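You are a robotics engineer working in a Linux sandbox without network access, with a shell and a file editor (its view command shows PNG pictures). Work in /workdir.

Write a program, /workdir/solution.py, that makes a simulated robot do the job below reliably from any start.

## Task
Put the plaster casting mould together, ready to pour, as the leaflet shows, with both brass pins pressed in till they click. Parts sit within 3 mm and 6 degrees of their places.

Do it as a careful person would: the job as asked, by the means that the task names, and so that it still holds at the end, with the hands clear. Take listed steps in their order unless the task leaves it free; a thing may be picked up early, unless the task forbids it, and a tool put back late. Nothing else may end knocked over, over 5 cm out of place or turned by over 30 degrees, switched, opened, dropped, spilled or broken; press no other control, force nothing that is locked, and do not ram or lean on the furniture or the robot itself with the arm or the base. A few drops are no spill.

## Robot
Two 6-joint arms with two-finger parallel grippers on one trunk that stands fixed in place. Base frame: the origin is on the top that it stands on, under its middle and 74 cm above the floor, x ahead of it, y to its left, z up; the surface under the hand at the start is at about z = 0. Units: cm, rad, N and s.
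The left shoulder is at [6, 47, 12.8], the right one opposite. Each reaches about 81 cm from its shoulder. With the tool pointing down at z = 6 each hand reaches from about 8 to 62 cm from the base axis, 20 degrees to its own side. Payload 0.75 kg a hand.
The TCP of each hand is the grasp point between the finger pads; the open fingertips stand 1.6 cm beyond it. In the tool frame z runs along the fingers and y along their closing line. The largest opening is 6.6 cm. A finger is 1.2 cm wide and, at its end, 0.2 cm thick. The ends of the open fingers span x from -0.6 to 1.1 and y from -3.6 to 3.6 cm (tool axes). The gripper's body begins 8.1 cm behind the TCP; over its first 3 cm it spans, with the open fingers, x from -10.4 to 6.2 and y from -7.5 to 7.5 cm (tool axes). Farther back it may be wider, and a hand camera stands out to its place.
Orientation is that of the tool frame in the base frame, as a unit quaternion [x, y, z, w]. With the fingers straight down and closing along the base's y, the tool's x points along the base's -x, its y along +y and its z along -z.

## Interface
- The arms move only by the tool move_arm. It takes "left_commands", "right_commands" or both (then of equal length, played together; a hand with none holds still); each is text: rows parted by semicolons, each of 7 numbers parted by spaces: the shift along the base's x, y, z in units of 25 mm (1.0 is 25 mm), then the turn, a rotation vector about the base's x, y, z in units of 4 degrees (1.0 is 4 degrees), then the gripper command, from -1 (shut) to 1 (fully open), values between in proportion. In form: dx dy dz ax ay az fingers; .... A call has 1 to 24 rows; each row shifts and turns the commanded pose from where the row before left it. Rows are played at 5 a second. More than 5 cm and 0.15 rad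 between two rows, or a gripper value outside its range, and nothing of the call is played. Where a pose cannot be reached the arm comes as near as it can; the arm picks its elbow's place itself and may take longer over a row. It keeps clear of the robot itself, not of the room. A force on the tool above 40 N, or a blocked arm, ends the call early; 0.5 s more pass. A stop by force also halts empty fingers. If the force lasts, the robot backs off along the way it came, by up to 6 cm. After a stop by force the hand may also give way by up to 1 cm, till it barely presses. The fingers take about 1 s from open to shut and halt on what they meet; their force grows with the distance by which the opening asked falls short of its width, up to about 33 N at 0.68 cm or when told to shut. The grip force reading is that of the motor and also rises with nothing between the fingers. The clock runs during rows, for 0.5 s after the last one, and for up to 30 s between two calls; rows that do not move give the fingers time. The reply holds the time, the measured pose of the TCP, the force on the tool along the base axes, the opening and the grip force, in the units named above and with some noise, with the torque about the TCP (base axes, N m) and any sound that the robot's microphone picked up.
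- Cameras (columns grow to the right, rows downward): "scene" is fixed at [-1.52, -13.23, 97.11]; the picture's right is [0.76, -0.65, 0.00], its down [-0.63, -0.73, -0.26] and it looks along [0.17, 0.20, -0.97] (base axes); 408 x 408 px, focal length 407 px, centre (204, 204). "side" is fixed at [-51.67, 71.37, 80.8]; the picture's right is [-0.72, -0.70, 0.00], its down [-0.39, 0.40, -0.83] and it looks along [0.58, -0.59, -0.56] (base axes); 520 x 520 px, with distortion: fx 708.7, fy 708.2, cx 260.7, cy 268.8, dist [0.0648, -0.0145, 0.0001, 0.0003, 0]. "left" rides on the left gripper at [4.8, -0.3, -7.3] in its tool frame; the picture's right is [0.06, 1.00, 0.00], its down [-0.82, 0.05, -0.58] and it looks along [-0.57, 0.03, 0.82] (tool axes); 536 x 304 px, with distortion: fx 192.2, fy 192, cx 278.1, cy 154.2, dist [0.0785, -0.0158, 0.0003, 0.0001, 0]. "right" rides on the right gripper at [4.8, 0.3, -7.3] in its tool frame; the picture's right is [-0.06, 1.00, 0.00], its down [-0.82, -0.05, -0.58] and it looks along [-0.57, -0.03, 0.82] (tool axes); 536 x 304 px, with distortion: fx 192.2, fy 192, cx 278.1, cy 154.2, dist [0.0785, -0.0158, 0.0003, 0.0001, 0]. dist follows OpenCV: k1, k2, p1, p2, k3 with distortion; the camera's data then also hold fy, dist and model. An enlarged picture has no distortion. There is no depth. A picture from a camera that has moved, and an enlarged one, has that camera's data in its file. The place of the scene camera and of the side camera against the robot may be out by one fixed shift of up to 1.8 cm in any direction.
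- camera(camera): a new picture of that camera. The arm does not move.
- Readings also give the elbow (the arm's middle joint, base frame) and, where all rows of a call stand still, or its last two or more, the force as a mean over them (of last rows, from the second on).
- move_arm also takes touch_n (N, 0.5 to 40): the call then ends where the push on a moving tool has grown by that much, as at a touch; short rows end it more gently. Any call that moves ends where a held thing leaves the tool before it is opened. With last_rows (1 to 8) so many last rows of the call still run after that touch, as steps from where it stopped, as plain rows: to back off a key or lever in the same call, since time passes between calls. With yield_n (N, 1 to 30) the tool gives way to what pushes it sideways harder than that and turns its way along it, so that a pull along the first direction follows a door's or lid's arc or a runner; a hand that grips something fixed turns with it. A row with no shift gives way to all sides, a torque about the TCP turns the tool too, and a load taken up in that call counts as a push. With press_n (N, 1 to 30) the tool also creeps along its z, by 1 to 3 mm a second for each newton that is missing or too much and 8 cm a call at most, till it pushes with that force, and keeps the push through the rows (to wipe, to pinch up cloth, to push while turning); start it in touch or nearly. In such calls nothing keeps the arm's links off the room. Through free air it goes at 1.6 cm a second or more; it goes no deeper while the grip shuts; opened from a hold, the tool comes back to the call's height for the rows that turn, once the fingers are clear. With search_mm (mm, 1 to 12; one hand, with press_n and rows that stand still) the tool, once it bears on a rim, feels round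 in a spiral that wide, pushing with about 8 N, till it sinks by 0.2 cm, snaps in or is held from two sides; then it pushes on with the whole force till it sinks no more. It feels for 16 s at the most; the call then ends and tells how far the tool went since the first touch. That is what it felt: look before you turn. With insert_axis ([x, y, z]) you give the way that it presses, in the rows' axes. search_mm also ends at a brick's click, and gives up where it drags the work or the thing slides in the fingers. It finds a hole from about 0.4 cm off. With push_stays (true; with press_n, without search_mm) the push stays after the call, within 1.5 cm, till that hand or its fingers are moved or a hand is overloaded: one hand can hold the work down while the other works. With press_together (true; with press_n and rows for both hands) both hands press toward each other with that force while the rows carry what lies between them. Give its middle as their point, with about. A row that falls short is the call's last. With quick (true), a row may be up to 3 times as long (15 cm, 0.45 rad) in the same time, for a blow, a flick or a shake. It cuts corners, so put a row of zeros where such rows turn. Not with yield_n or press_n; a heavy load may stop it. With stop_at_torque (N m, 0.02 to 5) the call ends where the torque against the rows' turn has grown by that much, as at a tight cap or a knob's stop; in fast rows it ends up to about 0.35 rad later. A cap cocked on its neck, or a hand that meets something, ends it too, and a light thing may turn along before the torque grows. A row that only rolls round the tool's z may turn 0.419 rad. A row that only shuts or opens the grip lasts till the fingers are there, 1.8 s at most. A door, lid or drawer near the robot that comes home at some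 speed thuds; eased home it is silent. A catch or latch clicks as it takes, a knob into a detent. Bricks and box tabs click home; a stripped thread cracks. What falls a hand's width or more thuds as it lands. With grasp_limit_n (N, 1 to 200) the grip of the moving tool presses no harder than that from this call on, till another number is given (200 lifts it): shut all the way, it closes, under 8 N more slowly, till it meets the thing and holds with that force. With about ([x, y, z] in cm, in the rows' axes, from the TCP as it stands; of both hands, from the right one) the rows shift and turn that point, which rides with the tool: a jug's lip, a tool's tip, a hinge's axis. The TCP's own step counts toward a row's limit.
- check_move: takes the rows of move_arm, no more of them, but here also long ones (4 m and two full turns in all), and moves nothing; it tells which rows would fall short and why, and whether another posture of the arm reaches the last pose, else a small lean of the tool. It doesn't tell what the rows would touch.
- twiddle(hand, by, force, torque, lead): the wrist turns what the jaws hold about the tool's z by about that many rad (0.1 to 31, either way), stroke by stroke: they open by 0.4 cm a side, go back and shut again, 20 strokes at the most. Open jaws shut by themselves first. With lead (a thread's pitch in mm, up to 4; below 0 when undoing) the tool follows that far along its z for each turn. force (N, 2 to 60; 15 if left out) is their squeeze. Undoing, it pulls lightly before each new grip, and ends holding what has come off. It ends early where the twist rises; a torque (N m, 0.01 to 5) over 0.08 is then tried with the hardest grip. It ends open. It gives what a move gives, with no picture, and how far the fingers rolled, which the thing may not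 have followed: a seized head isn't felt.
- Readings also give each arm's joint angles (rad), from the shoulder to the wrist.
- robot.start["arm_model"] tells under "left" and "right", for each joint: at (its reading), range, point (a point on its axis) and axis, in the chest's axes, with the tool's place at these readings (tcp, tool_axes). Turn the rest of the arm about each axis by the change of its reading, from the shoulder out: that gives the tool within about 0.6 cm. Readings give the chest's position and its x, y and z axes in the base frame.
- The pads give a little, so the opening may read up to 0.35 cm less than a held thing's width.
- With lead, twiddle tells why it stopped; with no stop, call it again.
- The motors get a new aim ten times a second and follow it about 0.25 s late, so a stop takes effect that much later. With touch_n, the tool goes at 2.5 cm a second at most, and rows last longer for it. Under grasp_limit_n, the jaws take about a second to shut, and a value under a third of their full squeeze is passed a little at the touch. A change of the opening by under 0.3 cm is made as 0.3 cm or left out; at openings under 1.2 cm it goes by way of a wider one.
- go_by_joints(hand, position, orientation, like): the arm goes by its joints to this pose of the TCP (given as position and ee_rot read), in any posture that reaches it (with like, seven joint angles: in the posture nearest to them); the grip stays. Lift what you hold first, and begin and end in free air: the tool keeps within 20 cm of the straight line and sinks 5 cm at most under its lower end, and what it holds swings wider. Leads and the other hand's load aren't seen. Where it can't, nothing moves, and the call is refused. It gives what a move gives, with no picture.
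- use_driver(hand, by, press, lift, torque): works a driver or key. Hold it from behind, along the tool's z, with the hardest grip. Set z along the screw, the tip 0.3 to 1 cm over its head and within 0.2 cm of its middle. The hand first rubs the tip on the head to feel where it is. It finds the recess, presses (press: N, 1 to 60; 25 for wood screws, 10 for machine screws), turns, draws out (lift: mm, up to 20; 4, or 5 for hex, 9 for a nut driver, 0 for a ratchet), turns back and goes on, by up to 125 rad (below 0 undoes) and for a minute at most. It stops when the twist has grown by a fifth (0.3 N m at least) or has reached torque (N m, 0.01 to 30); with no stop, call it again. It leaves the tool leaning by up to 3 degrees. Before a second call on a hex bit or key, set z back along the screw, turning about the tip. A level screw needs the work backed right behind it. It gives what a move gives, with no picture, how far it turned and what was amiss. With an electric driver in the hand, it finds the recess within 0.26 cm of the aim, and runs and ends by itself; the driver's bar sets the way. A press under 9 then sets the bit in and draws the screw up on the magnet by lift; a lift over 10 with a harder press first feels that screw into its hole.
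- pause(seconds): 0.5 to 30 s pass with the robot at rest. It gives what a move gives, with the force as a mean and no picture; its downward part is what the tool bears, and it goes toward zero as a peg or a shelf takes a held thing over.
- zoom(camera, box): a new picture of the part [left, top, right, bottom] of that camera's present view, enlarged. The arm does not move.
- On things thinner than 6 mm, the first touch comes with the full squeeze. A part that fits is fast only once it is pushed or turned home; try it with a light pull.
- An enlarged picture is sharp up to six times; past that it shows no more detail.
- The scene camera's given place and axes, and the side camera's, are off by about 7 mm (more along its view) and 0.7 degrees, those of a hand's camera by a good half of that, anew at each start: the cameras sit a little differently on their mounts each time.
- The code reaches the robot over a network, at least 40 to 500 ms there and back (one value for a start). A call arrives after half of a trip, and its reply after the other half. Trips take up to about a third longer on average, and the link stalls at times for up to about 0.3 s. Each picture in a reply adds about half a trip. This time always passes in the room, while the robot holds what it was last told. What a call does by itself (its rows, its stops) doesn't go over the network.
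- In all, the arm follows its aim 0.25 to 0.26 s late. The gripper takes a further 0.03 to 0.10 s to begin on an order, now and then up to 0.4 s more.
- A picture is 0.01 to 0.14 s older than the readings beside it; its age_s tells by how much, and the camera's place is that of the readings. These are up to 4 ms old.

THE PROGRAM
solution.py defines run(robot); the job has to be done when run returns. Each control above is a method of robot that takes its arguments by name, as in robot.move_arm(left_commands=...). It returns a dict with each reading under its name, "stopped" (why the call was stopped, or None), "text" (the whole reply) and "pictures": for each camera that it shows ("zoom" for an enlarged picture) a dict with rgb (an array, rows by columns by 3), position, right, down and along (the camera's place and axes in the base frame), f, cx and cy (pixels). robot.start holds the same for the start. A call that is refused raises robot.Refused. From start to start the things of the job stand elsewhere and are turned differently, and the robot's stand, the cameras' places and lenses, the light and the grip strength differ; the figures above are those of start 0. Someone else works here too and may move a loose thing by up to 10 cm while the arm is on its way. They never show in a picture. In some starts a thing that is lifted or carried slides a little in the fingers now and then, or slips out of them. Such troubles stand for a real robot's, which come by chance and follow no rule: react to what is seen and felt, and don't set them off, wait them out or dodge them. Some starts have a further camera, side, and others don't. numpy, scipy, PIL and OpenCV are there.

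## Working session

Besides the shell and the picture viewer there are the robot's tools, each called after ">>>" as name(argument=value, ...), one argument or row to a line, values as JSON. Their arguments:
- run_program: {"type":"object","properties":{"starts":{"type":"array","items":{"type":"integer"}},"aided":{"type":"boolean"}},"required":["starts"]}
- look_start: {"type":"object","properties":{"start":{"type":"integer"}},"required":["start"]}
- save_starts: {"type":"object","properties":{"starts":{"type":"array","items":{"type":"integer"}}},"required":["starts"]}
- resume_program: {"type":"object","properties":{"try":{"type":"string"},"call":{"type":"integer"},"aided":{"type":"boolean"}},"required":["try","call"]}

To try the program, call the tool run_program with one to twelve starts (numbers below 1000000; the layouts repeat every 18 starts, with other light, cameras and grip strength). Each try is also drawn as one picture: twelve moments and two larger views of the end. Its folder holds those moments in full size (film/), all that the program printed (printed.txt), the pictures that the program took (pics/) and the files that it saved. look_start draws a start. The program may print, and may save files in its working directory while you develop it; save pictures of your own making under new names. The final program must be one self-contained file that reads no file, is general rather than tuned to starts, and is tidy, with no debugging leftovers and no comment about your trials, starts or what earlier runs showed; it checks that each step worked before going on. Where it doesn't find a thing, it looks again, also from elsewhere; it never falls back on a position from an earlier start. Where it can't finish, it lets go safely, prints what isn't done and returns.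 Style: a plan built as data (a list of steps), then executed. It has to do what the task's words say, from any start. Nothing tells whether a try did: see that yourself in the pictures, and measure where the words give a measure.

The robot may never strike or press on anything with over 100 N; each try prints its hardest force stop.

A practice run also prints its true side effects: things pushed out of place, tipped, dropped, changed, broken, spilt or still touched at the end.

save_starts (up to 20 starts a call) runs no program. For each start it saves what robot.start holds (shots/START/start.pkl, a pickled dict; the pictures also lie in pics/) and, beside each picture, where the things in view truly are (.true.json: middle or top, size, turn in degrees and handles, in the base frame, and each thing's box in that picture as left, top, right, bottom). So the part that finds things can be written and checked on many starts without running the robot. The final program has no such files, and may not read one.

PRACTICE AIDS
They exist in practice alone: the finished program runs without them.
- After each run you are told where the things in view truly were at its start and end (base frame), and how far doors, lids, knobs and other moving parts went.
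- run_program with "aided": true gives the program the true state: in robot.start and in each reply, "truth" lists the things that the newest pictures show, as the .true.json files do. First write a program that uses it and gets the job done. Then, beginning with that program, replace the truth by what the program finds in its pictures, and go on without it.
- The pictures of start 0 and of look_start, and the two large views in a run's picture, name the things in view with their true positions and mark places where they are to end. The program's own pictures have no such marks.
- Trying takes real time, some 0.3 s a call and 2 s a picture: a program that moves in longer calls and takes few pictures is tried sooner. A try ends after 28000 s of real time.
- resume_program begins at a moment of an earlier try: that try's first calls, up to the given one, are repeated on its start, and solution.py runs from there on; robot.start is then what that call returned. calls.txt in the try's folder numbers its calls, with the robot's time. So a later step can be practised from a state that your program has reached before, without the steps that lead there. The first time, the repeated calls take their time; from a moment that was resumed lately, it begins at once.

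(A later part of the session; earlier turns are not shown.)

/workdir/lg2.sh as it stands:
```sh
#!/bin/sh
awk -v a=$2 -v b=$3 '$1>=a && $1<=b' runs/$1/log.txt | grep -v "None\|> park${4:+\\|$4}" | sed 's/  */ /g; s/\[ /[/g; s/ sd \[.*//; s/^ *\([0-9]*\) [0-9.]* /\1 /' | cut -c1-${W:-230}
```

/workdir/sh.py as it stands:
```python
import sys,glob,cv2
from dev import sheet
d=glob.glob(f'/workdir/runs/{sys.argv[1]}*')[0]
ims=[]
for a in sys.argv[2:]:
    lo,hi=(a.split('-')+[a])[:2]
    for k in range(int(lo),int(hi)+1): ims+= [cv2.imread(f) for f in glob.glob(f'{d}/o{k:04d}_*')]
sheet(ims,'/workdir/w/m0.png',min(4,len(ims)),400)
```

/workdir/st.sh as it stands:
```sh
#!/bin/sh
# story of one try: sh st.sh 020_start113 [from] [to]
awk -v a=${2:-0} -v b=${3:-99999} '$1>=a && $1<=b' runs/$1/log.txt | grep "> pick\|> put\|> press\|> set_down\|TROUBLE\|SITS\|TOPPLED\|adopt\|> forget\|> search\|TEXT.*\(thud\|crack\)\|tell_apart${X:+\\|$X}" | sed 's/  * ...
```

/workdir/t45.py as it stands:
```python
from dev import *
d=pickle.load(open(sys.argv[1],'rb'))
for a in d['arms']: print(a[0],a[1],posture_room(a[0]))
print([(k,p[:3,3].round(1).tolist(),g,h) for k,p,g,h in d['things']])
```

```bash
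cd /workdir && sh lg2.sh 024_start212 109 122 "identify\|travel\|jaws\|tell_apart" | head -40; python3 sh.py 024_start212 56-60; sed -n '/^def register/,/^def /p' src/30_vision.py; sed -n '/^def quality/,/^def /p' src/30_vision.py
```

```text
109 > search [pin]
113 o77 right foot True q0.83 seen0.25 d0 mm [0.3 0.2 0.4] deg [0. -0.1 0. ]
113 o78 right half True q0.63 seen0.89 d0 mm [0.1 0.1 0.1] deg [-0. -0. 0.1]
113 o79 right clamp True q0.86 seen0.48 d0 mm [0.2 0. -0.1] deg [-0.1 0. -0. ]
113 o80 right clamp True q0.76 seen1.00 d0 mm [0.2 -0. -0.2] deg [-0.1 0.1 0.1]
113 o80 right pin True q0.53 seen0.08 d0 mm [-4.4 -1.2 -3.1] deg [0.4 0. -0.5]
113 adopt pin@[61.4 -37.5 0.9] tilt 90
115 o81 right pin True q0.69 seen1.00 d6 mm [5.5 1.1 0.5] deg [0.6 0.3 -4.7]
115 > advance first pin
115 > make_sure pin@[38.9 -7.1 1.8]
115 > make_sure pin@[61.4 -37.1 1.8]
115 > pick T(pin@[61.4 -37.1 1.8] cost 1.8 right lean 47 w1.2 )
119 o82 right pin False q0.84 seen1.00 d8 mm [-0.1 8.3 -15.6] deg [13. -4.7 3.9]
119 o82 right clamp True q0.82 seen0.13 d1 mm [-0.6 0.1 0.6] deg [-0. 0.2 0.2]
119 o82 right clamp True q0.78 seen0.02 d1 mm [-0.6 -0.1 0.3] deg [-0. 0.1 0.2]
120 o83 scene pin True q0.81 seen1.00 d1 mm [0.3 -1.7 -4.1] deg [-8.6 -1. 6.1]
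121 o84 side pin True q0.71 seen1.00 d5 mm [-0.2 1. 2.7] deg [7.4 -0.2 -0.4]
121 > forget pin@[61.5 -37.2 1.8]
121 TROUBLE the pin is not where it was thought to be
121 > take_stock
121 > get_clear right
121 > get_clear left
121 > survey
def register(view, items, doubt, about, screens, detail):
    """Fit items to a picture from as many first guesses as their doubt calls for, and give the best fit."""
    def posed(twist):
        return [(shape, twisted(twist, about) @ pose) for shape, pose in items]

    def wander_in(picture, covariance):
        slope = pixel_slopes(picture, expected_edges(picture, items, screens), about)
        return 3 * np.sqrt(np.mean(np.sum(slope @ covariance * slope, 1)))

    across, scale = np.c_[view.pose[:3, :2].T, np.zeros((2, 3))], view.pixels_per_cm(about)
    sideways = across @ doubt @ across.T
    gain, wander = doubt @ across.T @ np.linalg.inv(sideways), 3 * np.sqrt(np.linalg.eigvalsh(sideways)[-1])
    pixels = view.project(np.vstack([moved(pose, shape.corners) for shape, pose in items]))
    part = view.cut(pixels.min(0) - wander * scale - 30, pixels.max(0) + wander * scale + 30, min(1, 20 / scale))
    slides = wander * scale > 10 and wander * detail > 3
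    rest = doubt - gain @ across @ doubt if slides else doubt
    starts = [np.zeros(6)]
    if wander_in(part, rest) > 6:
        starts += list(np.random.default_rng(0).multivariate_normal(starts[0], 1.5 * rest, 10, check_valid="ignore"))
    if slides:
        extent = np.linalg.norm(expected_edges(view, items, screens).points - about, axis=1).max()
        patch, inside = view.patch(about, wander + 1.4 * extent, detail)
        maps, reach = heading_maps(patch) * inside, int(wander * detail)
        shifts = grid(*[np.arange(-reach, reach + 1) / detail] * 2)[:, ::-1]
        odds = 0.01 * np.sum(shifts @ np.linalg.inv(sideways) * shifts, 1)
    best = (-np.inf, None)
    for start in starts:
        if slides and len((edges := expected_edges(patch, posed(start), screens)).points):
            start = start + gain @ shifts[np.argmax(slide_edges(maps, edges, reach).ravel() - odds)]
        found = fit(part, items, doubt, about, screens, start, 8 if slides else min(wander_in(part, doubt) + 3, 12))
        score = agreement(part, posed(found.closest), screens)[0] if len(starts) > 1 else 1.0
        best = max(best, (score - 0.004 * found.twist @ np.linalg.solve(doubt, found.twist), found), key=lambda e: e[0])
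        if best[0] > 0.82:
            break
    return best[1]


def resting_poses(kind, rests, step):
def quality(view, kind, pose, screens=()):
    """How well the picture shows a thing at a pose, by edges and colour, and the share of it that is in sight."""
    within = np.clip(0.1 * view.pixels_per_cm(moved(pose, kind.shape.centre)), 1.0, 2.0)
    edge_score, length = agreement(view, [(kind.shape, pose)], screens, within)
    seen = in_sight(view, moved(pose, kind.shape.inner), screens).mean()
    if length < 15 or not seen:
        return 0.0, 0.0
    on, beside = tint_spots(view, kind.tinted, pose, screens)
    if view.white is None or not kind.tint_weight or not len(on) or not len(beside):
        return edge_score, seen
    fill, spill = (sample(view.likeness(kind.tint), spots[None]).mean() for spots in (on, beside))
    return (edge_score + kind.tint_weight * (fill - SPILL * spill)) / (1 + kind.tint_weight), seen


def twisted(twist, about):
```

View /workdir/w/m0.png

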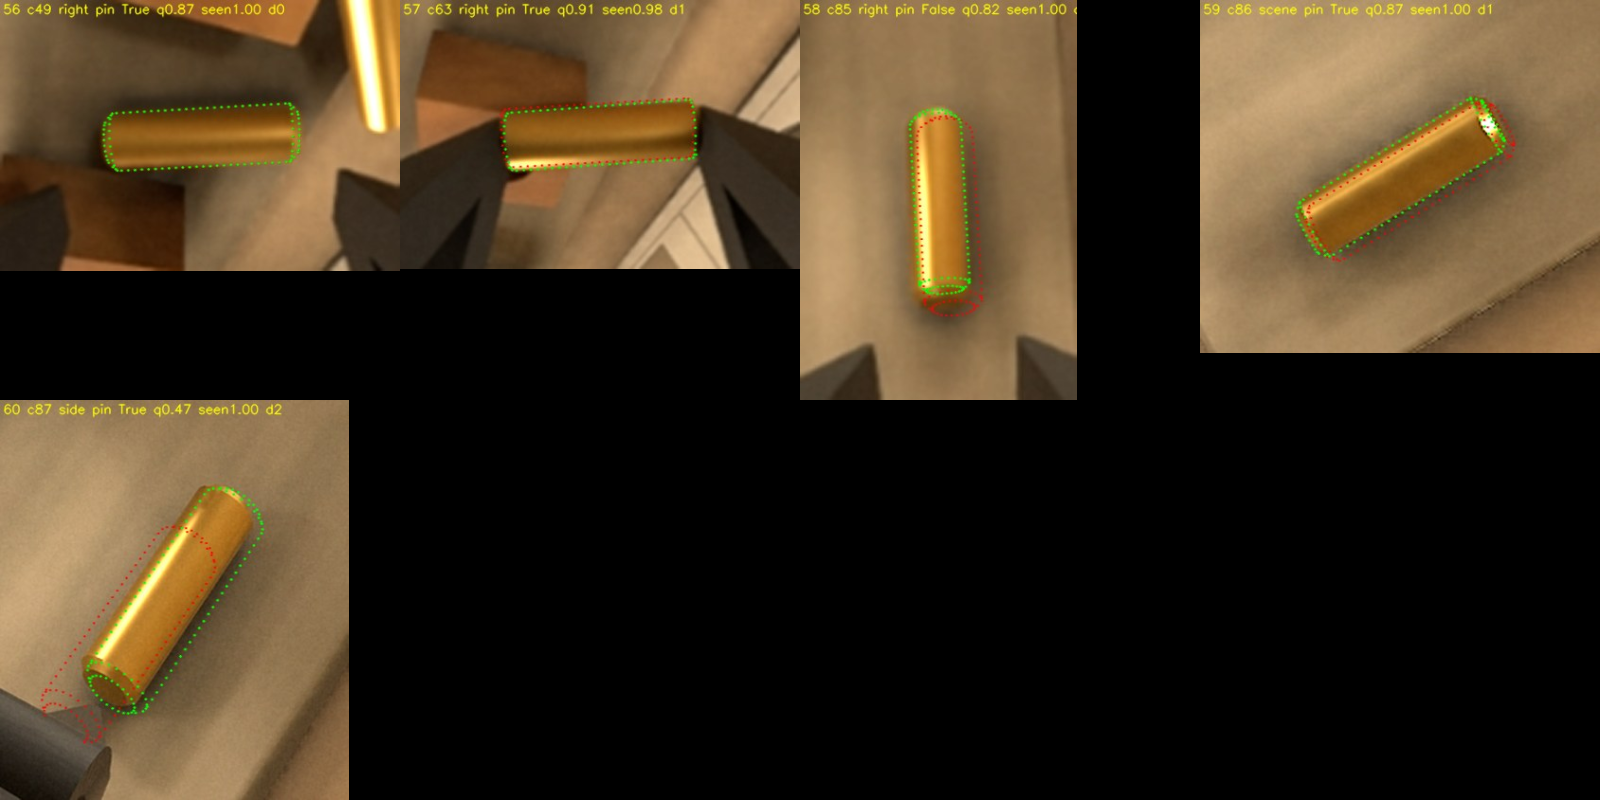

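```bash
cd /workdir && ls *.py *.sh | tr '\n' ' '; grep -l "rec.pkl" *.py | tr '\n' ' '; echo; sh st.sh 024_start218 | head -30; W=420 sh lg2.sh 024_start218 12 125 "identify\|travel\|jaws\|tell_apart\|half\|clamp\|collar\|funnel" | head -90
```

```text
build.sh dev.py devlog.py e1.py ex1.py ex2.py ex3.py ex4.py ex5.py ex6.py exlib.py faults.py geo.py geo2.py geo3.py geo4.py geo5.py kin.py lg.sh lg2.sh mk.sh p2.sh p3.sh rec.py replay.py sh.py sim.py sm.sh solution.py st.sh sub.py t1.py t10.py t11.py t12.py t13.py t14.py t15.py t2.py t20.py t21.py t22.py t23.py t24.py t25.py t26.py t27.py t28.py t29.py t3.py t30.py t31.py t32.py t33.py t34.py t35.py t36.py t37.py t38.py t39.py t4.py t40.py t41.py t42.py t43.py t44.py t45.py t46.py t5.py t6.py t7.py t8.py t9.py devlog.py rec.py replay.py solution.py t29.py t31.py t32.py t33.py t35.py t36.py t40.py 
15 adopt foot@[15.4 -1.2 3.1] tilt 3
15 adopt board@[15.9 -1.5 1.7] tilt 2
15 adopt funnel@[17.3 -21.2 2.7] tilt 1
15 adopt half@[3.2 -22. 6.4] tilt 9
15 adopt half@[2.7 22.7 7.1] tilt 8
16 tell_apart scene collar@[29.2 -25. 2.7] [0.01 0. 1. ] -> [0.01 0. 1. ] ambiguous
16 adopt collar@[29.2 -25. 2.7] tilt 1
16 tell_apart scene clamp@[19.1 28.5 2.7] [0.03 -0.01 1. ] -> [0.03 -0.01 1. ] ambiguous
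16 adopt clamp@[19.1 28.5 2.7] tilt 2
16 tell_apart scene clamp@[28. 30. 2.7] [0.03 -0.03 1. ] -> [0.03 -0.03 1. ] 
16 adopt clamp@[28. 30. 2.7] tilt 2
16 adopt pin@[24.9 -5.5 1. ] tilt 89
16 adopt pin@[27.7 -13.3 1.2] tilt 88
41 (pin@[26.4 -6.5 1.8] cost 4.9 left lean 70 w1.2 )
49 > forget pin@[26.4 -6.5 1.8]
49 TROUBLE the pin is not where it was thought to be
62 adopt pin@[29.5 -5.3 1.1] tilt 90
62 (pin@[29.3 -5.2 1.9] cost 4.0 right lean 54 w1.2 )
84 > put right G([15.59 2.87 2.49])
197 TROUBLE the first pin does not go in
199 > set_down right
228 (pin@[24.1 -31.5 1.8] cost 2.1 right lean 61 w1.2 )
244 > put right G([15.58 2.87 2.5 ])
374 TROUBLE the first pin does not go in
376 > set_down right
405 (pin@[24.2 -31.5 1.8] cost 2.1 right lean 61 w1.2 )
422 > put right G([15.56 2.92 2.54])
555 TROUBLE the first pin does not go in
557 > set_down right
586 (pin@[24.2 -31.6 1.8] cost 2.1 right lean 61 w1.2 )
15 o3 scene foot True q0.88 seen1.00 d0 mm [-0. -0. 0.2] deg [0. -0.1 -0. ]
15 adopt foot@[15.4 -1.2 3.1] tilt 3
15 o4 scene board True q0.67 seen0.73 d0 mm [0. -0. -0.1] deg [-0. 0. -0.]
15 adopt board@[15.9 -1.5 1.7] tilt 2
16 o11 scene pin True q0.70 seen0.34 d0 mm [-2.4 -3.7 -0.3] deg [-0.1 -0.1 0.4]
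16 adopt pin@[24.9 -5.5 1. ] tilt 89
16 o12 scene pin True q0.75 seen0.98 d0 mm [0.6 -0.1 -0.7] deg [0.1 -0.2 -0. ]
16 adopt pin@[27.7 -13.3 1.2] tilt 88
16 > calibrate left
19 o13 fingers 0.82 w6.59 [0.2 6. 9.8] offsets [0. 0. 0. 0. 0. 0.]
19 o14 left foot True q0.88 seen1.00 d3 mm [15.3 -0.9 -3. ] deg [1.5 0.8 0.7]
22 o15 fingers 0.94 w6.59 [1.8 0.2 -0.6] offsets [5. -4. -1. 4. -22. -20.]
22 o16 left foot True q0.80 seen1.00 d1 mm [-0.9 -0.6 0.8] deg [0.1 0.5 0.1]
22 o20 left pin True q0.55 seen1.00 d0 mm [-0.1 -0.5 0.1] deg [0. -0. 0.4]
24 o21 fingers 0.92 w6.59 [-0.1 0. -0.2] offsets [1. 3. -6. 13. -19. -32.]
24 o22 left foot True q0.91 seen1.00 d0 mm [0.4 1.2 -0.3] deg [-0. 0.1 0. ]
24 o23 left pin True q0.64 seen1.00 d7 mm [1.2 1.5 -0.6] deg [-0.2 0.2 0.2]
28 o24 fingers 0.93 w6.59 [-0.1 -0. 0. ] offsets [-2. 3. -11. 6. -12. -36.]
28 o25 left foot True q0.85 seen0.98 d2 mm [0.6 0.1 1.1] deg [0.2 0.2 0.1]
28 > calibrate right
33 o28 fingers 0.85 w6.59 [-2.8 1.2 -1.1] offsets [0. 0. 0. 0. 0. 0.]
33 o29 right foot True q0.79 seen1.00 d1 mm [-2.1 -4. -4.9] deg [-1.1 0. 1. ]
35 o30 fingers 0.93 w6.59 [0. -0.1 0. ] offsets [-6. -7. -0. 8. -9. 6.]
35 o31 right foot True q0.83 seen1.00 d3 mm [-0.9 0.7 -0.2] deg [-0.5 -1.1 -0.6]
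39 o34 fingers 0.93 w6.59 [0. 0. 0.] offsets [-26. -3. 5. 33. -7. -28.]
39 o35 right foot True q0.92 seen1.00 d4 mm [-2.2 1.7 2. ] deg [0.3 0.2 0.4]
39 o37 right pin True q0.65 seen0.20 d0 mm [0.3 0.2 0.2] deg [-0. -0.1 -0. ]
41 o38 fingers 0.95 w6.59 [0. 0. -0.] offsets [-28. -5. 13. 37. -13. -28.]
41 o39 right foot True q0.84 seen0.93 d2 mm [0.5 0.6 -0.7] deg [0. -0.1 -0.1]
41 o41 right pin True q0.55 seen1.00 d0 mm [-0.2 -0.4 -0.1] deg [-0. 0. -0.2]
41 > advance first pin
41 > make_sure pin@[26.4 -6.5 1.8]
41 > make_sure pin@[29.1 -14.3 1.8]
41 > pick T(pin@[26.4 -6.5 1.8] cost 4.9 left lean 70 w1.2 )
47 o42 left pin False q0.05 seen1.00 d12 mm [2.6 3.8 -1.4] deg [0.4 0.1 1.9]
47 o43 left foot True q0.86 seen0.51 d1 mm [0.3 0.3 0.3] deg [0.1 0.1 -0. ]
49 o45 side pin True q0.73 seen0.84 d1 mm [12. -0.8 3.9] deg [-0.8 -1.2 0.8]
49 > forget pin@[26.4 -6.5 1.8]
49 TROUBLE the pin is not where it was thought to be
49 > take_stock
49 > get_clear right
49 > get_clear left
50 > survey
62 o46 scene foot True q0.82 seen1.00 d0 mm [-0.1 0. 0.3] deg [0. -0.1 0. ]
62 o53 scene pin True q0.72 seen0.98 d0 mm [-0.1 -0. -0. ] deg [0. 0. -0.2]
62 o54 scene pin True q0.75 seen0.43 d0 mm [-0.6 -1.1 0.2] deg [-0.1 -0.2 0.2]
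62 adopt pin@[29.5 -5.3 1.1] tilt 90
62 > advance first pin
62 > make_sure pin@[29.1 -14.3 1.8]
62 > make_sure pin@[29.3 -5.2 1.9]
62 > pick T(pin@[29.3 -5.2 1.9] cost 4.0 right lean 54 w1.2 )
66 o55 right pin True q0.82 seen1.00 d1 mm [0.4 0.1 -0.8] deg [-0.3 -0.6 0.5]
66 o56 right foot True q0.63 seen0.49 d1 mm [-0.2 -0.6 -0.1] deg [-0. 0.1 0.1]
66 o57 right pin True q0.88 seen1.00 d2 mm [-0.8 -0.7 0.4] deg [-0.1 -0.3 -0.9]
67 settle 1 calls miss mm [0. 0.2 0.4] 0.1deg
68 o58 right pin True q0.82 seen1.00 d1 mm [-0. 0.3 -0.3] deg [-0.1 -0.1 0.1]
73 settle 5 calls miss mm [0. 0.4 0. ] 0.6deg
76 push 1.19 lim 7 -> 1.27 -2,-0,-3.5|1,-0,2 -4,1,-7.0|1,0,2 -7,2,-10.6|1,0,2
81 push 0.25 lim 4 -> 0.10 -1,0,-1.0|-1,-3,6 -1,0,-1.0|-1,-3,5 -1,0,-1.0|-0,-2,8 -1,0,-1.0|-2,-3,10 -2,-1,-0.5|-1,-2,0
84 o59 right pin True q0.89 seen1.00 d3 mm [-1.6 -2.4 -0.6] deg [-0.2 -0.3 0.4]
84 > put right G([15.59 2.87 2.49])
87 o60 right pin True q0.82 seen1.00 d0 mm [-0.2 0.1 -0.1] deg [-0. -0.2 0.1]
87 o61 right foot True q0.97 seen0.21 d2 mm [-0.7 0. 0.9] deg [-0. 0.1 0.2]
88 o62 scene foot True q0.89 seen0.95 d4 mm [-0.6 -0.1 1.6] deg [0. 0.2 -0. ]
88 o63 scene pin True q0.78 seen0.90 d0 mm [-0.2 -0. -0.1] deg [-0.1 0.2 -0.1]
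89 o65 side foot True q0.80 seen1.00 d14 mm [-11.8 7.8 -18.9] deg [0. 0.8 0.5]
89 o66 side pin False q0.08 seen0.56 d1 mm [1.3 -0.1 -0.9] deg [0.1 0.1 -0. ]
90 settle 1 calls miss mm [0.5 -2.5 -1.8] 0.2deg
94 settle 4 calls miss mm [-0.2 -0.2 0.6] 0.5deg
95 o67 right pin True q0.85 seen1.00 d0 mm [-0.1 0. -0. ] deg [-0. -0.1 -0. ]
97 settle 2 calls miss mm [-0.8 0.2 -0.2] 0.3deg
98 o69 right pin True q0.86 seen1.00 d0 mm [-0.1 0. -0. ] deg [0. -0.1 -0. ]
106 settle 8 calls miss mm [-0.5 -0.3 -0.5] 0.8deg
106 HELD pin right true-believed [-28.7 -11.6 -2. ] ray [-0.39 0.1 -0.91] closing [0.27 0.96 0.01] tilt 180 vs 0.6 axis [0.01 -0.01 1. ]
113 push 0.85 lim 5 -> 0.13 -0,0,-1.3|1,1,3 -0,0,-1.3|1,3,4 -0,0,-1.3|1,2,6 -0,0,-1.2|-2,-3,6 -0,0,-1.2|0,1,8 -0,0,-1.3|2,3,11 -0,0,-1.3|2,4,-1
117 settle 3 calls miss mm [-0.9 0.3 -0.7] 0.4deg
118 o71 right pin True q0.85 seen1.00 d0 mm [-0.1 0. -0. ] deg [-0. -0. 0.]
119 settle 1 calls miss mm [0.5 0.4 0.7] 0.3deg
120 o73 right pin True q0.86 seen1.00 d0 mm [-0. 0. -0.] deg [0. -0. -0.]
```

```bash
cd /workdir && cat replay.py | head -30; awk '$1>=84 && $1<=106' runs/024_start218/log.txt | cut -c1-200 | head -50; python3 sh.py 024_start218 59-70
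```

```text
"""Replay a recorded try with the program that made it; keep every observation.  python3 replay.py w/sol019.py 019_start12 ..."""
import sys,glob,pickle,os,cv2,numpy as np
src=open(sys.argv[1]).read().split("# ================================================================== practice logging")[0]
exec(compile(src,'sol','exec'))
class End(BaseException): pass
class Refused(Exception): pass
class R:
    def __init__(s,rec): s.rec,s.n,s.Refused=rec,0,Refused; s.start=s.get(0)
    def get(s,i):
        r=dict(s.rec[i][2]); r['pictures']={c:{**p,'rgb':cv2.imdecode(p['rgb'],1)} for c,p in r['pictures'].items()}; return r
    def __getattr__(s,name):
        def call(**k):
            s.n+=1
            if s.n>=len(s.rec) or s.rec[s.n][0]!=name: raise End()
            return s.get(s.n)
        return call
OBS=World.observe
for run_ in sys.argv[2:]:
    d=glob.glob(f'runs/{run_}')[0]; robot=R(pickle.load(open(d+'/rec.pkl','rb'))); out=[]
    def ob(self,camera,view,thing,*a,**k):
        r=OBS(self,camera,view,thing,*a,**k)
        if thing.kind in PARTS and r is not None:
            v=camera.current(view); f=sys._getframe(1); st=[]
            while f: st.append(f.f_code.co_name); f=f.f_back
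            if 'review' not in st:
                px=v.project(moved(thing.pose,thing.kind.shape.corners)); m=3*v.pixels_per_cm(thing.middle); v=v.cut(px.min(0)-m,px.max(0)+m)
                names={id(k.shape):k.name for k in WANTED}|{id(BOARD.tinted):'holders',id(FINGERS[0]):'f0',id(FINGERS[1]):'f1',id(PALM):'palm',id(LINK):'link',id(POLE):'pole'}
                out.append(dict(n=robot.n,cam=camera.name,kind=thing.kind.name,id=thing.slot.start,r=r,pose=thing.pose,stack=st[:6],view=(v.rgb,v.pose,v.f,v.centre,v.white),screens=[(names[id(s)],p,m) for s,p,m in self.screens(camera,[thing])]))
        return r
    World.observe=ob
  84  222.2     o59 right pin True q0.89 seen1.00 d3 mm [-1.6 -2.4 -0.6] deg [-0.2 -0.3  0.4] sd [0.8 0.4 0.5]
  84  222.2   > put right G([15.59  2.87  2.49])
  84  222.2     > travel right P([16.7  2.5  9.1] z[-0.77  0.23 -0.6 ] x[-0.58  0.17  0.8 ])
  87  231.9     o60 right pin True q0.82 seen1.00 d0 mm [-0.2  0.1 -0.1] deg [-0.  -0.2  0.1] sd [0.4 0.2 0.8]
  87  231.9     o61 right foot True q0.97 seen0.21 d2 mm [-0.7  0.   0.9] deg [-0.   0.1  0.2] sd [0.2 0.3 0.3]
  88  231.9     o62 scene foot True q0.89 seen0.95 d4 mm [-0.6 -0.1  1.6] deg [ 0.   0.2 -0. ] sd [0.2 0.1 0.8]
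  88  231.9     o63 scene pin True q0.78 seen0.90 d0 mm [-0.2 -0.  -0.1] deg [-0.1  0.2 -0.1] sd [0.2 0.2 1.1]
  89  231.9     o64 side foot None q0.36 seen1.00 d41 mm [-1.3 -5.3 -5. ] deg [-0.9 -0.9  0.3] sd [2.1 2.8 2.9]
  89  231.9     o65 side foot True q0.80 seen1.00 d14 mm [-11.8   7.8 -18.9] deg [0.  0.8 0.5] sd [1.8 2.4 2.5]
  89  231.9     o66 side pin False q0.08 seen0.56 d1 mm [ 1.3 -0.1 -0.9] deg [ 0.1  0.1 -0. ] sd [1.9 2.5 2.3]
  90  238.4     settle 1 calls miss mm [ 0.5 -2.5 -1.8] 0.2deg
  94  244.1     settle 4 calls miss mm [-0.2 -0.2  0.6] 0.5deg
  95  244.1     o67 right pin True q0.85 seen1.00 d0 mm [-0.1  0.  -0. ] deg [-0.  -0.1 -0. ] sd [0.3 0.2 0.6]
  95  244.1     o68 right foot None q0.05 seen0.26 d2 mm [-1.9 -0.6  0.1] deg [ 0.  -0.   0.5] sd [0.6 0.8 0.5]
  97  248.2     settle 2 calls miss mm [-0.8  0.2 -0.2] 0.3deg
  98  248.2     o69 right pin True q0.86 seen1.00 d0 mm [-0.1  0.  -0. ] deg [ 0.  -0.1 -0. ] sd [0.3 0.2 0.6]
  98  248.2     o70 right foot None q0.05 seen0.26 d1 mm [-0.5 -1.2 -0. ] deg [ 0.  -0.   0.4] sd [0.6 1.  0.5]
 106  260.8     settle 8 calls miss mm [-0.5 -0.3 -0.5] 0.8deg
 106  260.8     HELD pin right true-believed [-28.7 -11.6  -2. ] ray [-0.39  0.1  -0.91] closing [0.27 0.96 0.01] tilt 180 vs 0.6 axis [ 0.01 -0.01  1.  ]
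```

View /workdir/w/m0.png

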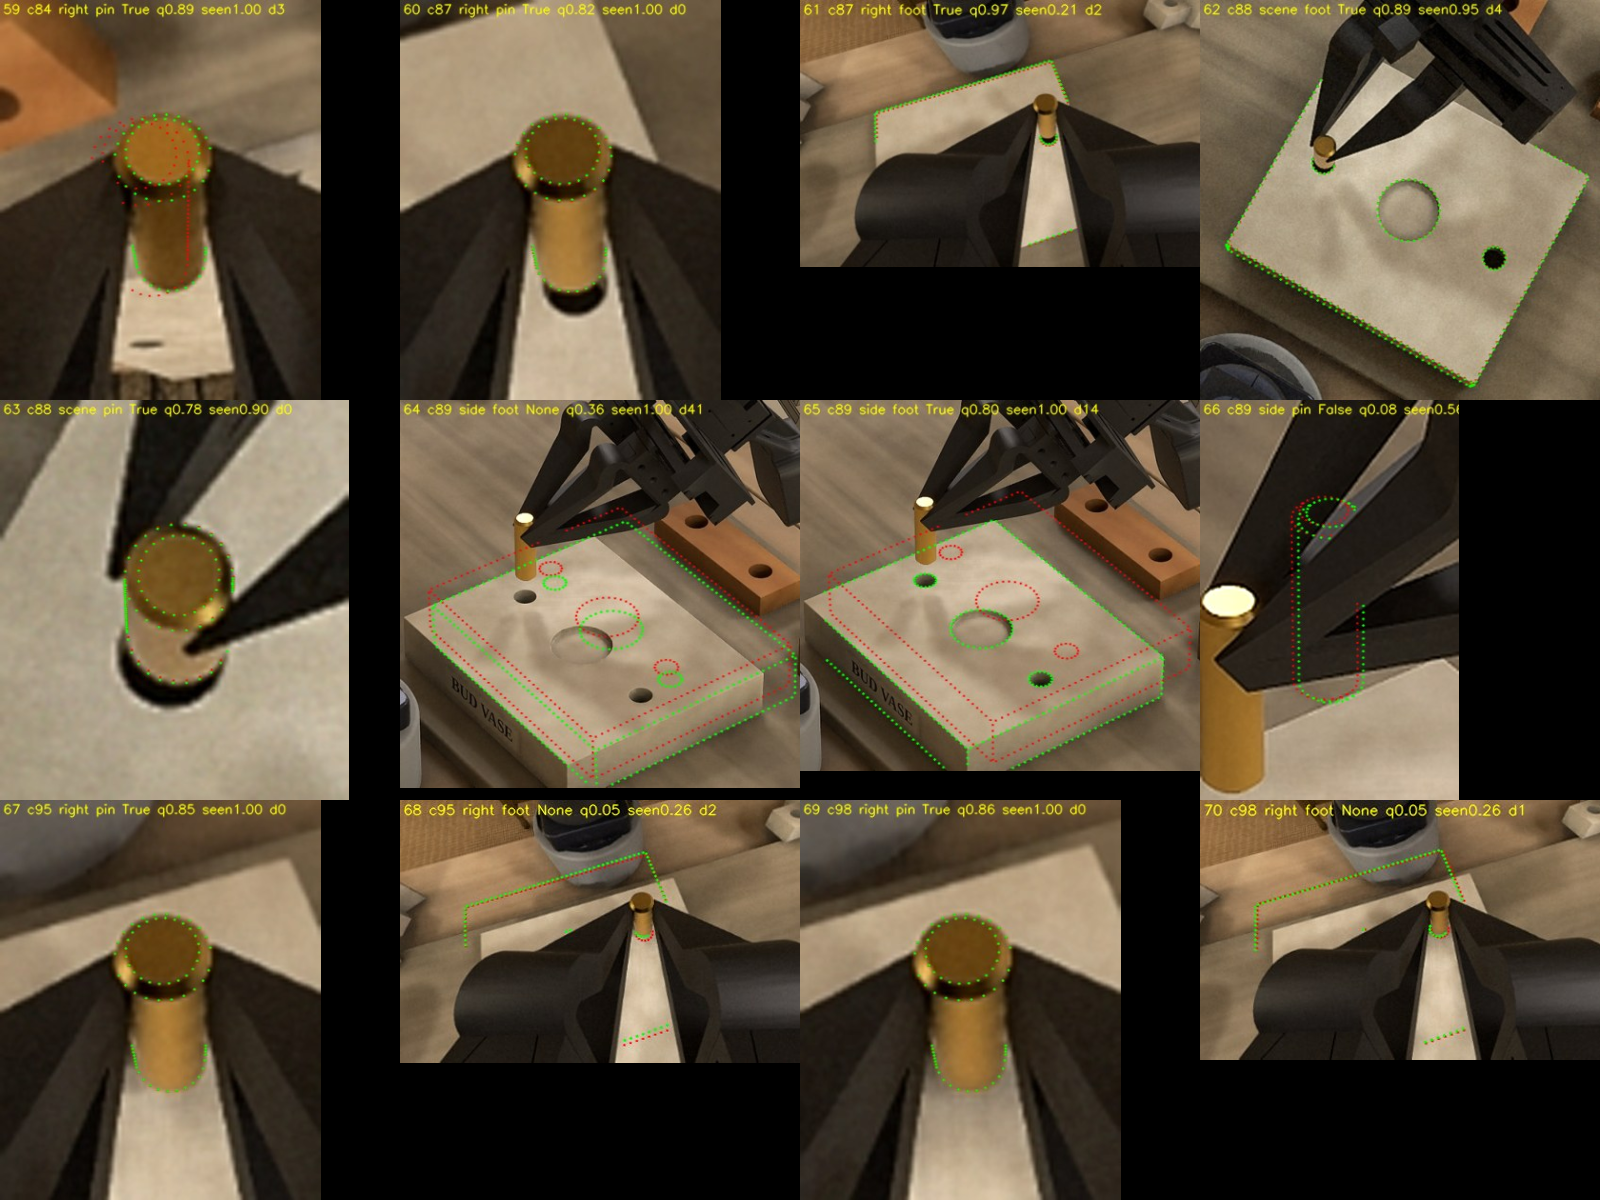

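```bash
cd /workdir && sh st.sh 024_start203 | sed -n 12,24p; grep -n "> drag" runs/024_*/log.txt | cut -c1-150; echo; sh st.sh 024_start215 | sed -n 12,40p; echo; sh st.sh 024_start204 | sed -n 12,32p; echo; sh st.sh 024_start210 | grep -B4 -A3 TROUBLE
```

```text
12 adopt pin@[18.1 1.6 1.1] tilt 86
12 adopt pin@[25.1 -1.7 1. ] tilt 88
33 (pin@[17.6 -0.1 1.8] cost 1.7 left lean 47 w1.2 )
57 > put left G([21.64 -12.36 2.59])
106 SITS first pin [0.5 -0.7 6.1] 0.1deg TRUE [0. -0. 6.] t0
106 > press pin@[21.7 -12.5 5.2]
124 SITS first pin [0. 0. 0.] 0.0deg TRUE [0. -0. -0.] t1
124 (pin@[24.8 -3.6 1.8] cost 6.7 left lean 54 w1.2 )
155 > put left G([10.9 -12.64 2.58])
183 SITS second pin [-0.1 0.1 5.4] 0.1deg TRUE [0. 0. 5.] t0
183 > press pin@[10.9 -12.7 5.1]
200 SITS second pin [0. 0. 0.] 0.0deg TRUE [0. 0. 0.] t1
200 (half@[14.7 -24.8 6.3] cost 0.0 right lean 10 w5.2 )

10 adopt pin@[20.4 -18.7 1.3] tilt 90
12 adopt pin@[32.1 -15. 2.1] tilt 23
35 (pin@[31.7 -15.4 3. ] cost 0.9 left lean 47 w1.2 )
41 (pin@[32. -14.8 2.1] cost 1.0 right lean 47 w1.2 )
51 (pin@[32.1 -15.3 1.9] cost 1.0 right lean 47 w1.2 )
68 > put right G([14.86 2.79 2.6 ])
106 TOPPLED pin
106 > forget pin@[15.2 2.9 4.2]
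106 TROUBLE the pin has not stayed where it was put
115 adopt pin@[19.9 -20.2 2.7] tilt 1
115 (pin@[19.8 -20.1 3.2] cost 1.3 left lean 47 w1.2 )
120 > forget pin@[19.8 -20.1 3.2]
120 TROUBLE the pin is not where it was thought to be
130 adopt pin@[15.3 2.9 4.3] tilt 92
130 (pin@[15.3 2.9 4.6] cost 1.9 left lean 47 w1.2 )
153 > put left G([14.87 2.83 2.61])
183 SITS first pin [0.3 0.2 5.5] 0.0deg TRUE [-0. 0. 6.] t180
183 > press pin@[14.8 2.9 5.2]
197 SITS first pin [0. 0. 0.] 0.0deg TRUE [-0. 0. 0.] t180
197 (pin@[20.2 -18.9 1.8] cost 2.2 right lean 61 w1.2 )
204 > forget pin@[20.2 -18.9 1.8]
204 TROUBLE the pin is not where it was thought to be
211 adopt pin@[11.7 -16. 1.3] tilt 90
211 (pin@[11.7 -15.9 1.8] cost 6.2 right lean 61 w1.2 )
231 > put right G([14.74 -7.95 2.61])
263 SITS second pin [-0.5 0.4 5.6] 0.5deg TRUE [0. -0. 5.] t179
263 > press pin@[14.7 -8. 5.2]
276 SITS second pin [0. 0. 0.] 0.0deg TRUE [0. -0. 0.] t178
276 (half@[2.1 23.6 5.7] cost 6.3 left lean 40 w2.6 )

14 adopt pin@[44.2 17.8 1.2] tilt 90
20 adopt pin@[35.2 -13.4 0.3] tilt 88
47 (pin@[44.2 16.5 1.8] cost 5.0 left lean 61 w1.2 )
53 (pin@[44.2 16.2 1.8] cost 5.1 left lean 61 w1.2 )
74 TROUBLE the left arm  6 (left hand): the held thing left the tool
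75 > forget pin@[44.1 16.5 5. ]
88 adopt pin@[43.6 16.5 1.1] tilt 90
88 (pin@[43.9 16.5 1.8] cost 5.1 left lean 61 w1.2 )
110 > put left G([55.9 -2.36 2.6 ])
115 TROUBLE the left arm cannot go straight there
117 > set_down left
145 > forget pin@[53.3 18.5 2.8]
145 adopt pin@[54. 19.3 1.2] tilt 89
145 (pin@[54.2 19.3 1.8] cost 5.4 left lean 47 w1.2 )
172 > put left G([55.88 -2.34 2.61])
172 TROUBLE the first pin cannot be put in as it is held
173 > set_down left
199 (pin@[61.9 19. 1.8] cost 2.3 left lean 47 w1.2 )
224 > put left G([55.88 -2.34 2.61])
271 SITS first pin [-0.1 0.1 5.5] 0.3deg TRUE [-1. 0. 5.] t1
271 > press pin@[55.8 -2.3 5.2]

328 SITS first half [0.2 0.5 0.3] 0.4deg TRUE [1. -0. 0.] t0
328 (half@[18.6 19.1 6.3] cost 0.0 left lean 10 w5.2 )
347 > put left G([16.33 2.45 3.99])
391 SITS second half [0.1 -0.4 -0.1] 0.8deg TRUE [1. -1. -0.] t0
393 TROUBLE the left arm was stopped: it fell short
409 tell_apart left clamp@[12.3 34.4 1.5] [0.55 -0.84 -0. ] -> [0.55 -0.84 -0. ] ambiguous
411 tell_apart left clamp@[12.3 34.4 1.5] [0.54 -0.84 -0.02] -> [-0.53 0.85 0. ] 
413 tell_apart left clamp@[28.8 20. 3.1] [0.01 0. 1. ] -> [0.01 0. 1. ] 
```

```bash
cd /workdir && W=330 sh lg2.sh 024_start215 35 108 "identify\|jaws\|tell_apart\|half\|clamp\|collar\|funnel\|make_sure" | head -70; W=400 sh lg2.sh 024_start210 391 394 | head; python3 t45.py runs/024_start210/world0393.pkl | head -2;  W=400 sh lg2.sh 024_start204 110 116 | head -20; python3 t45.py runs/024_start204/world0115.pkl | head -2
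```

```text
35 o46 fingers 0.92 w6.59 [0. -0. 0.] offsets [6. 3. -8. -31. 33. -15.]
35 o47 right foot True q0.92 seen0.98 d1 mm [0.5 -0.2 0.2] deg [0. -0.1 0. ]
35 o50 right pin True q0.77 seen1.00 d0 mm [0.2 0.2 -0.1] deg [0.1 -0. 0.1]
35 > advance first pin
35 > pick T(pin@[31.7 -15.4 3. ] cost 0.9 left lean 47 w1.2 )
35 > travel left P([29.4 -11.8 8.6] z[0.36 -0.53 -0.77] x[0.81 -0.23 0.54]) 2.10
41 o51 left pin True q0.76 seen1.00 d8 mm [5.3 2.6 -13.6] deg [-23.1 10.7 8.2]
41 o51 left foot True q0.79 seen0.03 d2 mm [-1.4 -0.6 0.5] deg [-0.1 0.2 -0. ]
41 > advance first pin
41 > pick T(pin@[32. -14.8 2.1] cost 1.0 right lean 47 w1.2 )
41 > travel right P([32.6 -14.4 9.2] z[0. 0.06 -1. ] x[-0.57 -0.82 -0.05]) 2.10
46 o54 right foot True q0.67 seen0.15 d1 mm [0.1 0.9 -0.1] deg [0.1 0.3 -0.1]
46 > travel right P([31.2 -9.5 9.1] z[0.11 -0.63 -0.77] x[0.13 -0.75 0.64]) 6.60
49 o55 right pin True q0.75 seen0.72 d6 mm [2.4 -7. -5.4] deg [0.5 9.8 -0.3]
49 > travel right P([32.7 -14.4 9. ] z[0. 0.06 -1. ] x[-0.57 -0.82 -0.05]) 2.10
51 > advance first pin
51 > pick T(pin@[32.1 -15.3 1.9] cost 1.0 right lean 47 w1.2 )
51 > travel right P([32. -12.6 8.5] z[0.15 -0.32 -0.94] x[-0.89 -0.45 0.01]) 2.10
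53 o56 right pin True q0.66 seen0.74 d2 mm [-0.5 -1.7 -2.3] deg [-3.1 -1.3 -0.9]
54 settle 1 calls miss mm [0.4 0.8 -0.3] 0.5deg
55 o58 right pin True q0.64 seen0.77 d1 mm [-0.2 -0.3 -0.8] deg [-2. -2.8 -0.7]
56 settle 1 calls miss mm [0.7 0. -0. ] 0.3deg
60 push 1.19 lim 7 -> 1.29 0,-1,-2.1|0,1,2 -0,-2,-6.3|1,3,2 0,-4,-9.3|1,3,1 0,-5,-11.9|1,2,2
65 push 0.25 lim 4 -> 0.15 -0,-0,-1.4|0,3,6 -0,-0,-1.4|0,3,7 -0,-0,-1.5|0,4,10 -0,-0,-1.5|0,2,11 -0,-0,-1.2|1,2,2
68 o59 right pin True q0.63 seen1.00 d8 mm [5.5 3.5 0.5] deg [4.3 -9.7 2.4]
68 > put right G([14.86 2.79 2.6 ])
68 > travel right P([15.7 2.5 9.3] z[-0.57 0.16 -0.8 ] x[0.78 -0.19 -0.59])
71 o60 right pin True q0.63 seen1.00 d2 mm [0.9 -0.4 0.2] deg [1.3 3.1 0.9]
71 o61 right foot True q0.88 seen0.56 d1 mm [-0.1 -0.3 0.5] deg [-0.1 0. -0. ]
72 o62 scene foot True q0.94 seen0.79 d3 mm [0.2 -0.1 -0.2] deg [0.1 -0.4 -0.1]
73 o63 side foot True q0.83 seen0.85 d1 mm [14.1 0.7 -3.8] deg [-0.2 -0.3 0.5]
74 settle 1 calls miss mm [-1. -0.6 -2.3] 0.5deg
75 settle 1 calls miss mm [0.5 -0.4 0.1] 0.1deg
76 o65 right pin True q0.61 seen1.00 d0 mm [-0.2 -0.1 0.1] deg [0.3 -0.4 1.4]
76 o66 right foot True q0.87 seen0.69 d1 mm [-0. 0. 0.3] deg [0. -0. -0.]
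85 settle 9 calls miss mm [0.4 -0.9 0.2] 0.6deg
86 o67 right pin True q0.65 seen1.00 d1 mm [0.4 0.1 -0.2] deg [-0.1 0.8 -0.6]
86 o68 right foot True q0.86 seen0.70 d0 mm [-0.1 -0.1 0.2] deg [-0. -0. -0.]
94 settle 8 calls miss mm [1.3 -0.1 -0.6] 1.2deg
94 HELD pin right true-believed [1.6 -0.3 -2.8] ray [-0.83 0.25 -0.51] closing [-0.26 -0.96 0.01] tilt 98 vs 1.4 axis [-0.02 0.02 1. ]
101 push 1.19 lim 5 -> 1.16 1,1,-1.8|1,2,1 1,2,-2.9|0,-0,2 1,1,-3.3|0,-0,2 0,1,-6.1|0,0,2 0,1,-8.7|1,1,2 0,1,-11.6|1,1,2 0,1,-11.4|1,3,-0
101 > let_go right foot@[14.8 -2.6 2.6]
104 > inspect right pin@[15. 2.9 5.1]
106 o69 right foot True q0.87 seen0.72 d0 mm [0.1 0.1 -0.1] deg [-0. -0.1 -0. ]
106 o71 right pin True q0.77 seen0.52 d10 mm [3.7 0.8 -9. ] deg [0.3 2.9 0.4]
106 TOPPLED pin
106 > forget pin@[15.2 2.9 4.2]
106 TROUBLE the pin has not stayed where it was put
106 > take_stock
106 > get_clear right
106 > get_clear left
106 > survey
391 o147 side foot True q0.84 seen0.38 d0 mm [-0.2 0.1 -0. ] deg [0. 0. 0.]
391 o148 side half True q0.63 seen0.23 d1 mm [-0.2 -0. -0.2] deg [-0. 0.1 0.2]
391 SITS second half [0.1 -0.4 -0.1] 0.8deg TRUE [1. -1. -0.] t0 footerr [-7. 1. -0.]
391 > advance first clamp
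391 > make_sure clamp@[12.3 34.4 1.5]
391 > travel left P([17.1 38.2 8.2] z[-0.49 -0.41 -0.77] x[0.59 0.49 -0.64]) 6.60
393 TROUBLE the left arm was stopped: it fell short
393 > take_stock
393 > get_clear right
393 > get_clear left
[-0.46 -0.02  1.21  0.    1.94 -0.46] [ 0.02  0.    0.   -0.03  0.01 -0.06] 0.18378426431494033
[ 0.05 -0.27  2.51  0.43  1.39 -2.59] [-0.01  0.   -0.    0.    0.05  0.03] 0.3782956068999326
110 o68 left pin True q0.81 seen0.93 d3 mm [0.4 -0.1 -0.5] deg [0.5 0.5 -5.8]
110 > put left G([55.9 -2.36 2.6 ])
110 > travel left P([55.1 -1.8 9.5] z[0.82 -0.27 -0.51] x[-0.51 0.05 -0.86])
113 o69 left pin True q0.89 seen1.00 d12 mm [13. -2.2 0.9] deg [-13.4 -38.1 -3.6]
113 o70 left foot True q0.86 seen0.39 d0 mm [-0.4 0.3 -0.2] deg [0.1 0. -0.1]
114 o71 scene foot True q0.89 seen0.89 d0 mm [0.3 -0.1 0.3] deg [-0. 0.1 0. ]
114 o72 scene pin True q0.88 seen1.00 d3 mm [-1. -0.5 0.1] deg [-0.8 0. 0.1]
115 o73 side foot True q0.79 seen0.87 d1 mm [0.2 -0.2 -0.1] deg [0. 0.1 0. ]
115 o74 side pin True q0.89 seen0.97 d14 mm [0.9 -0.2 3. ] deg [0.4 -0. -0. ]
115 TROUBLE the left arm cannot go straight there
115 > take_stock
115 > get_clear right
115 > get_clear left
[-0.45 -0.    1.18 -0.01  1.95 -0.45] [ 0.    0.   -0.   -0.   -0.02  0.03] 0.17169729108505338
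[ 0.94  0.81  1.08 -1.12  0.59  1.47] [-0.01  0.   -0.    0.03 -0.   -0.01] 0.31117838024339617
```

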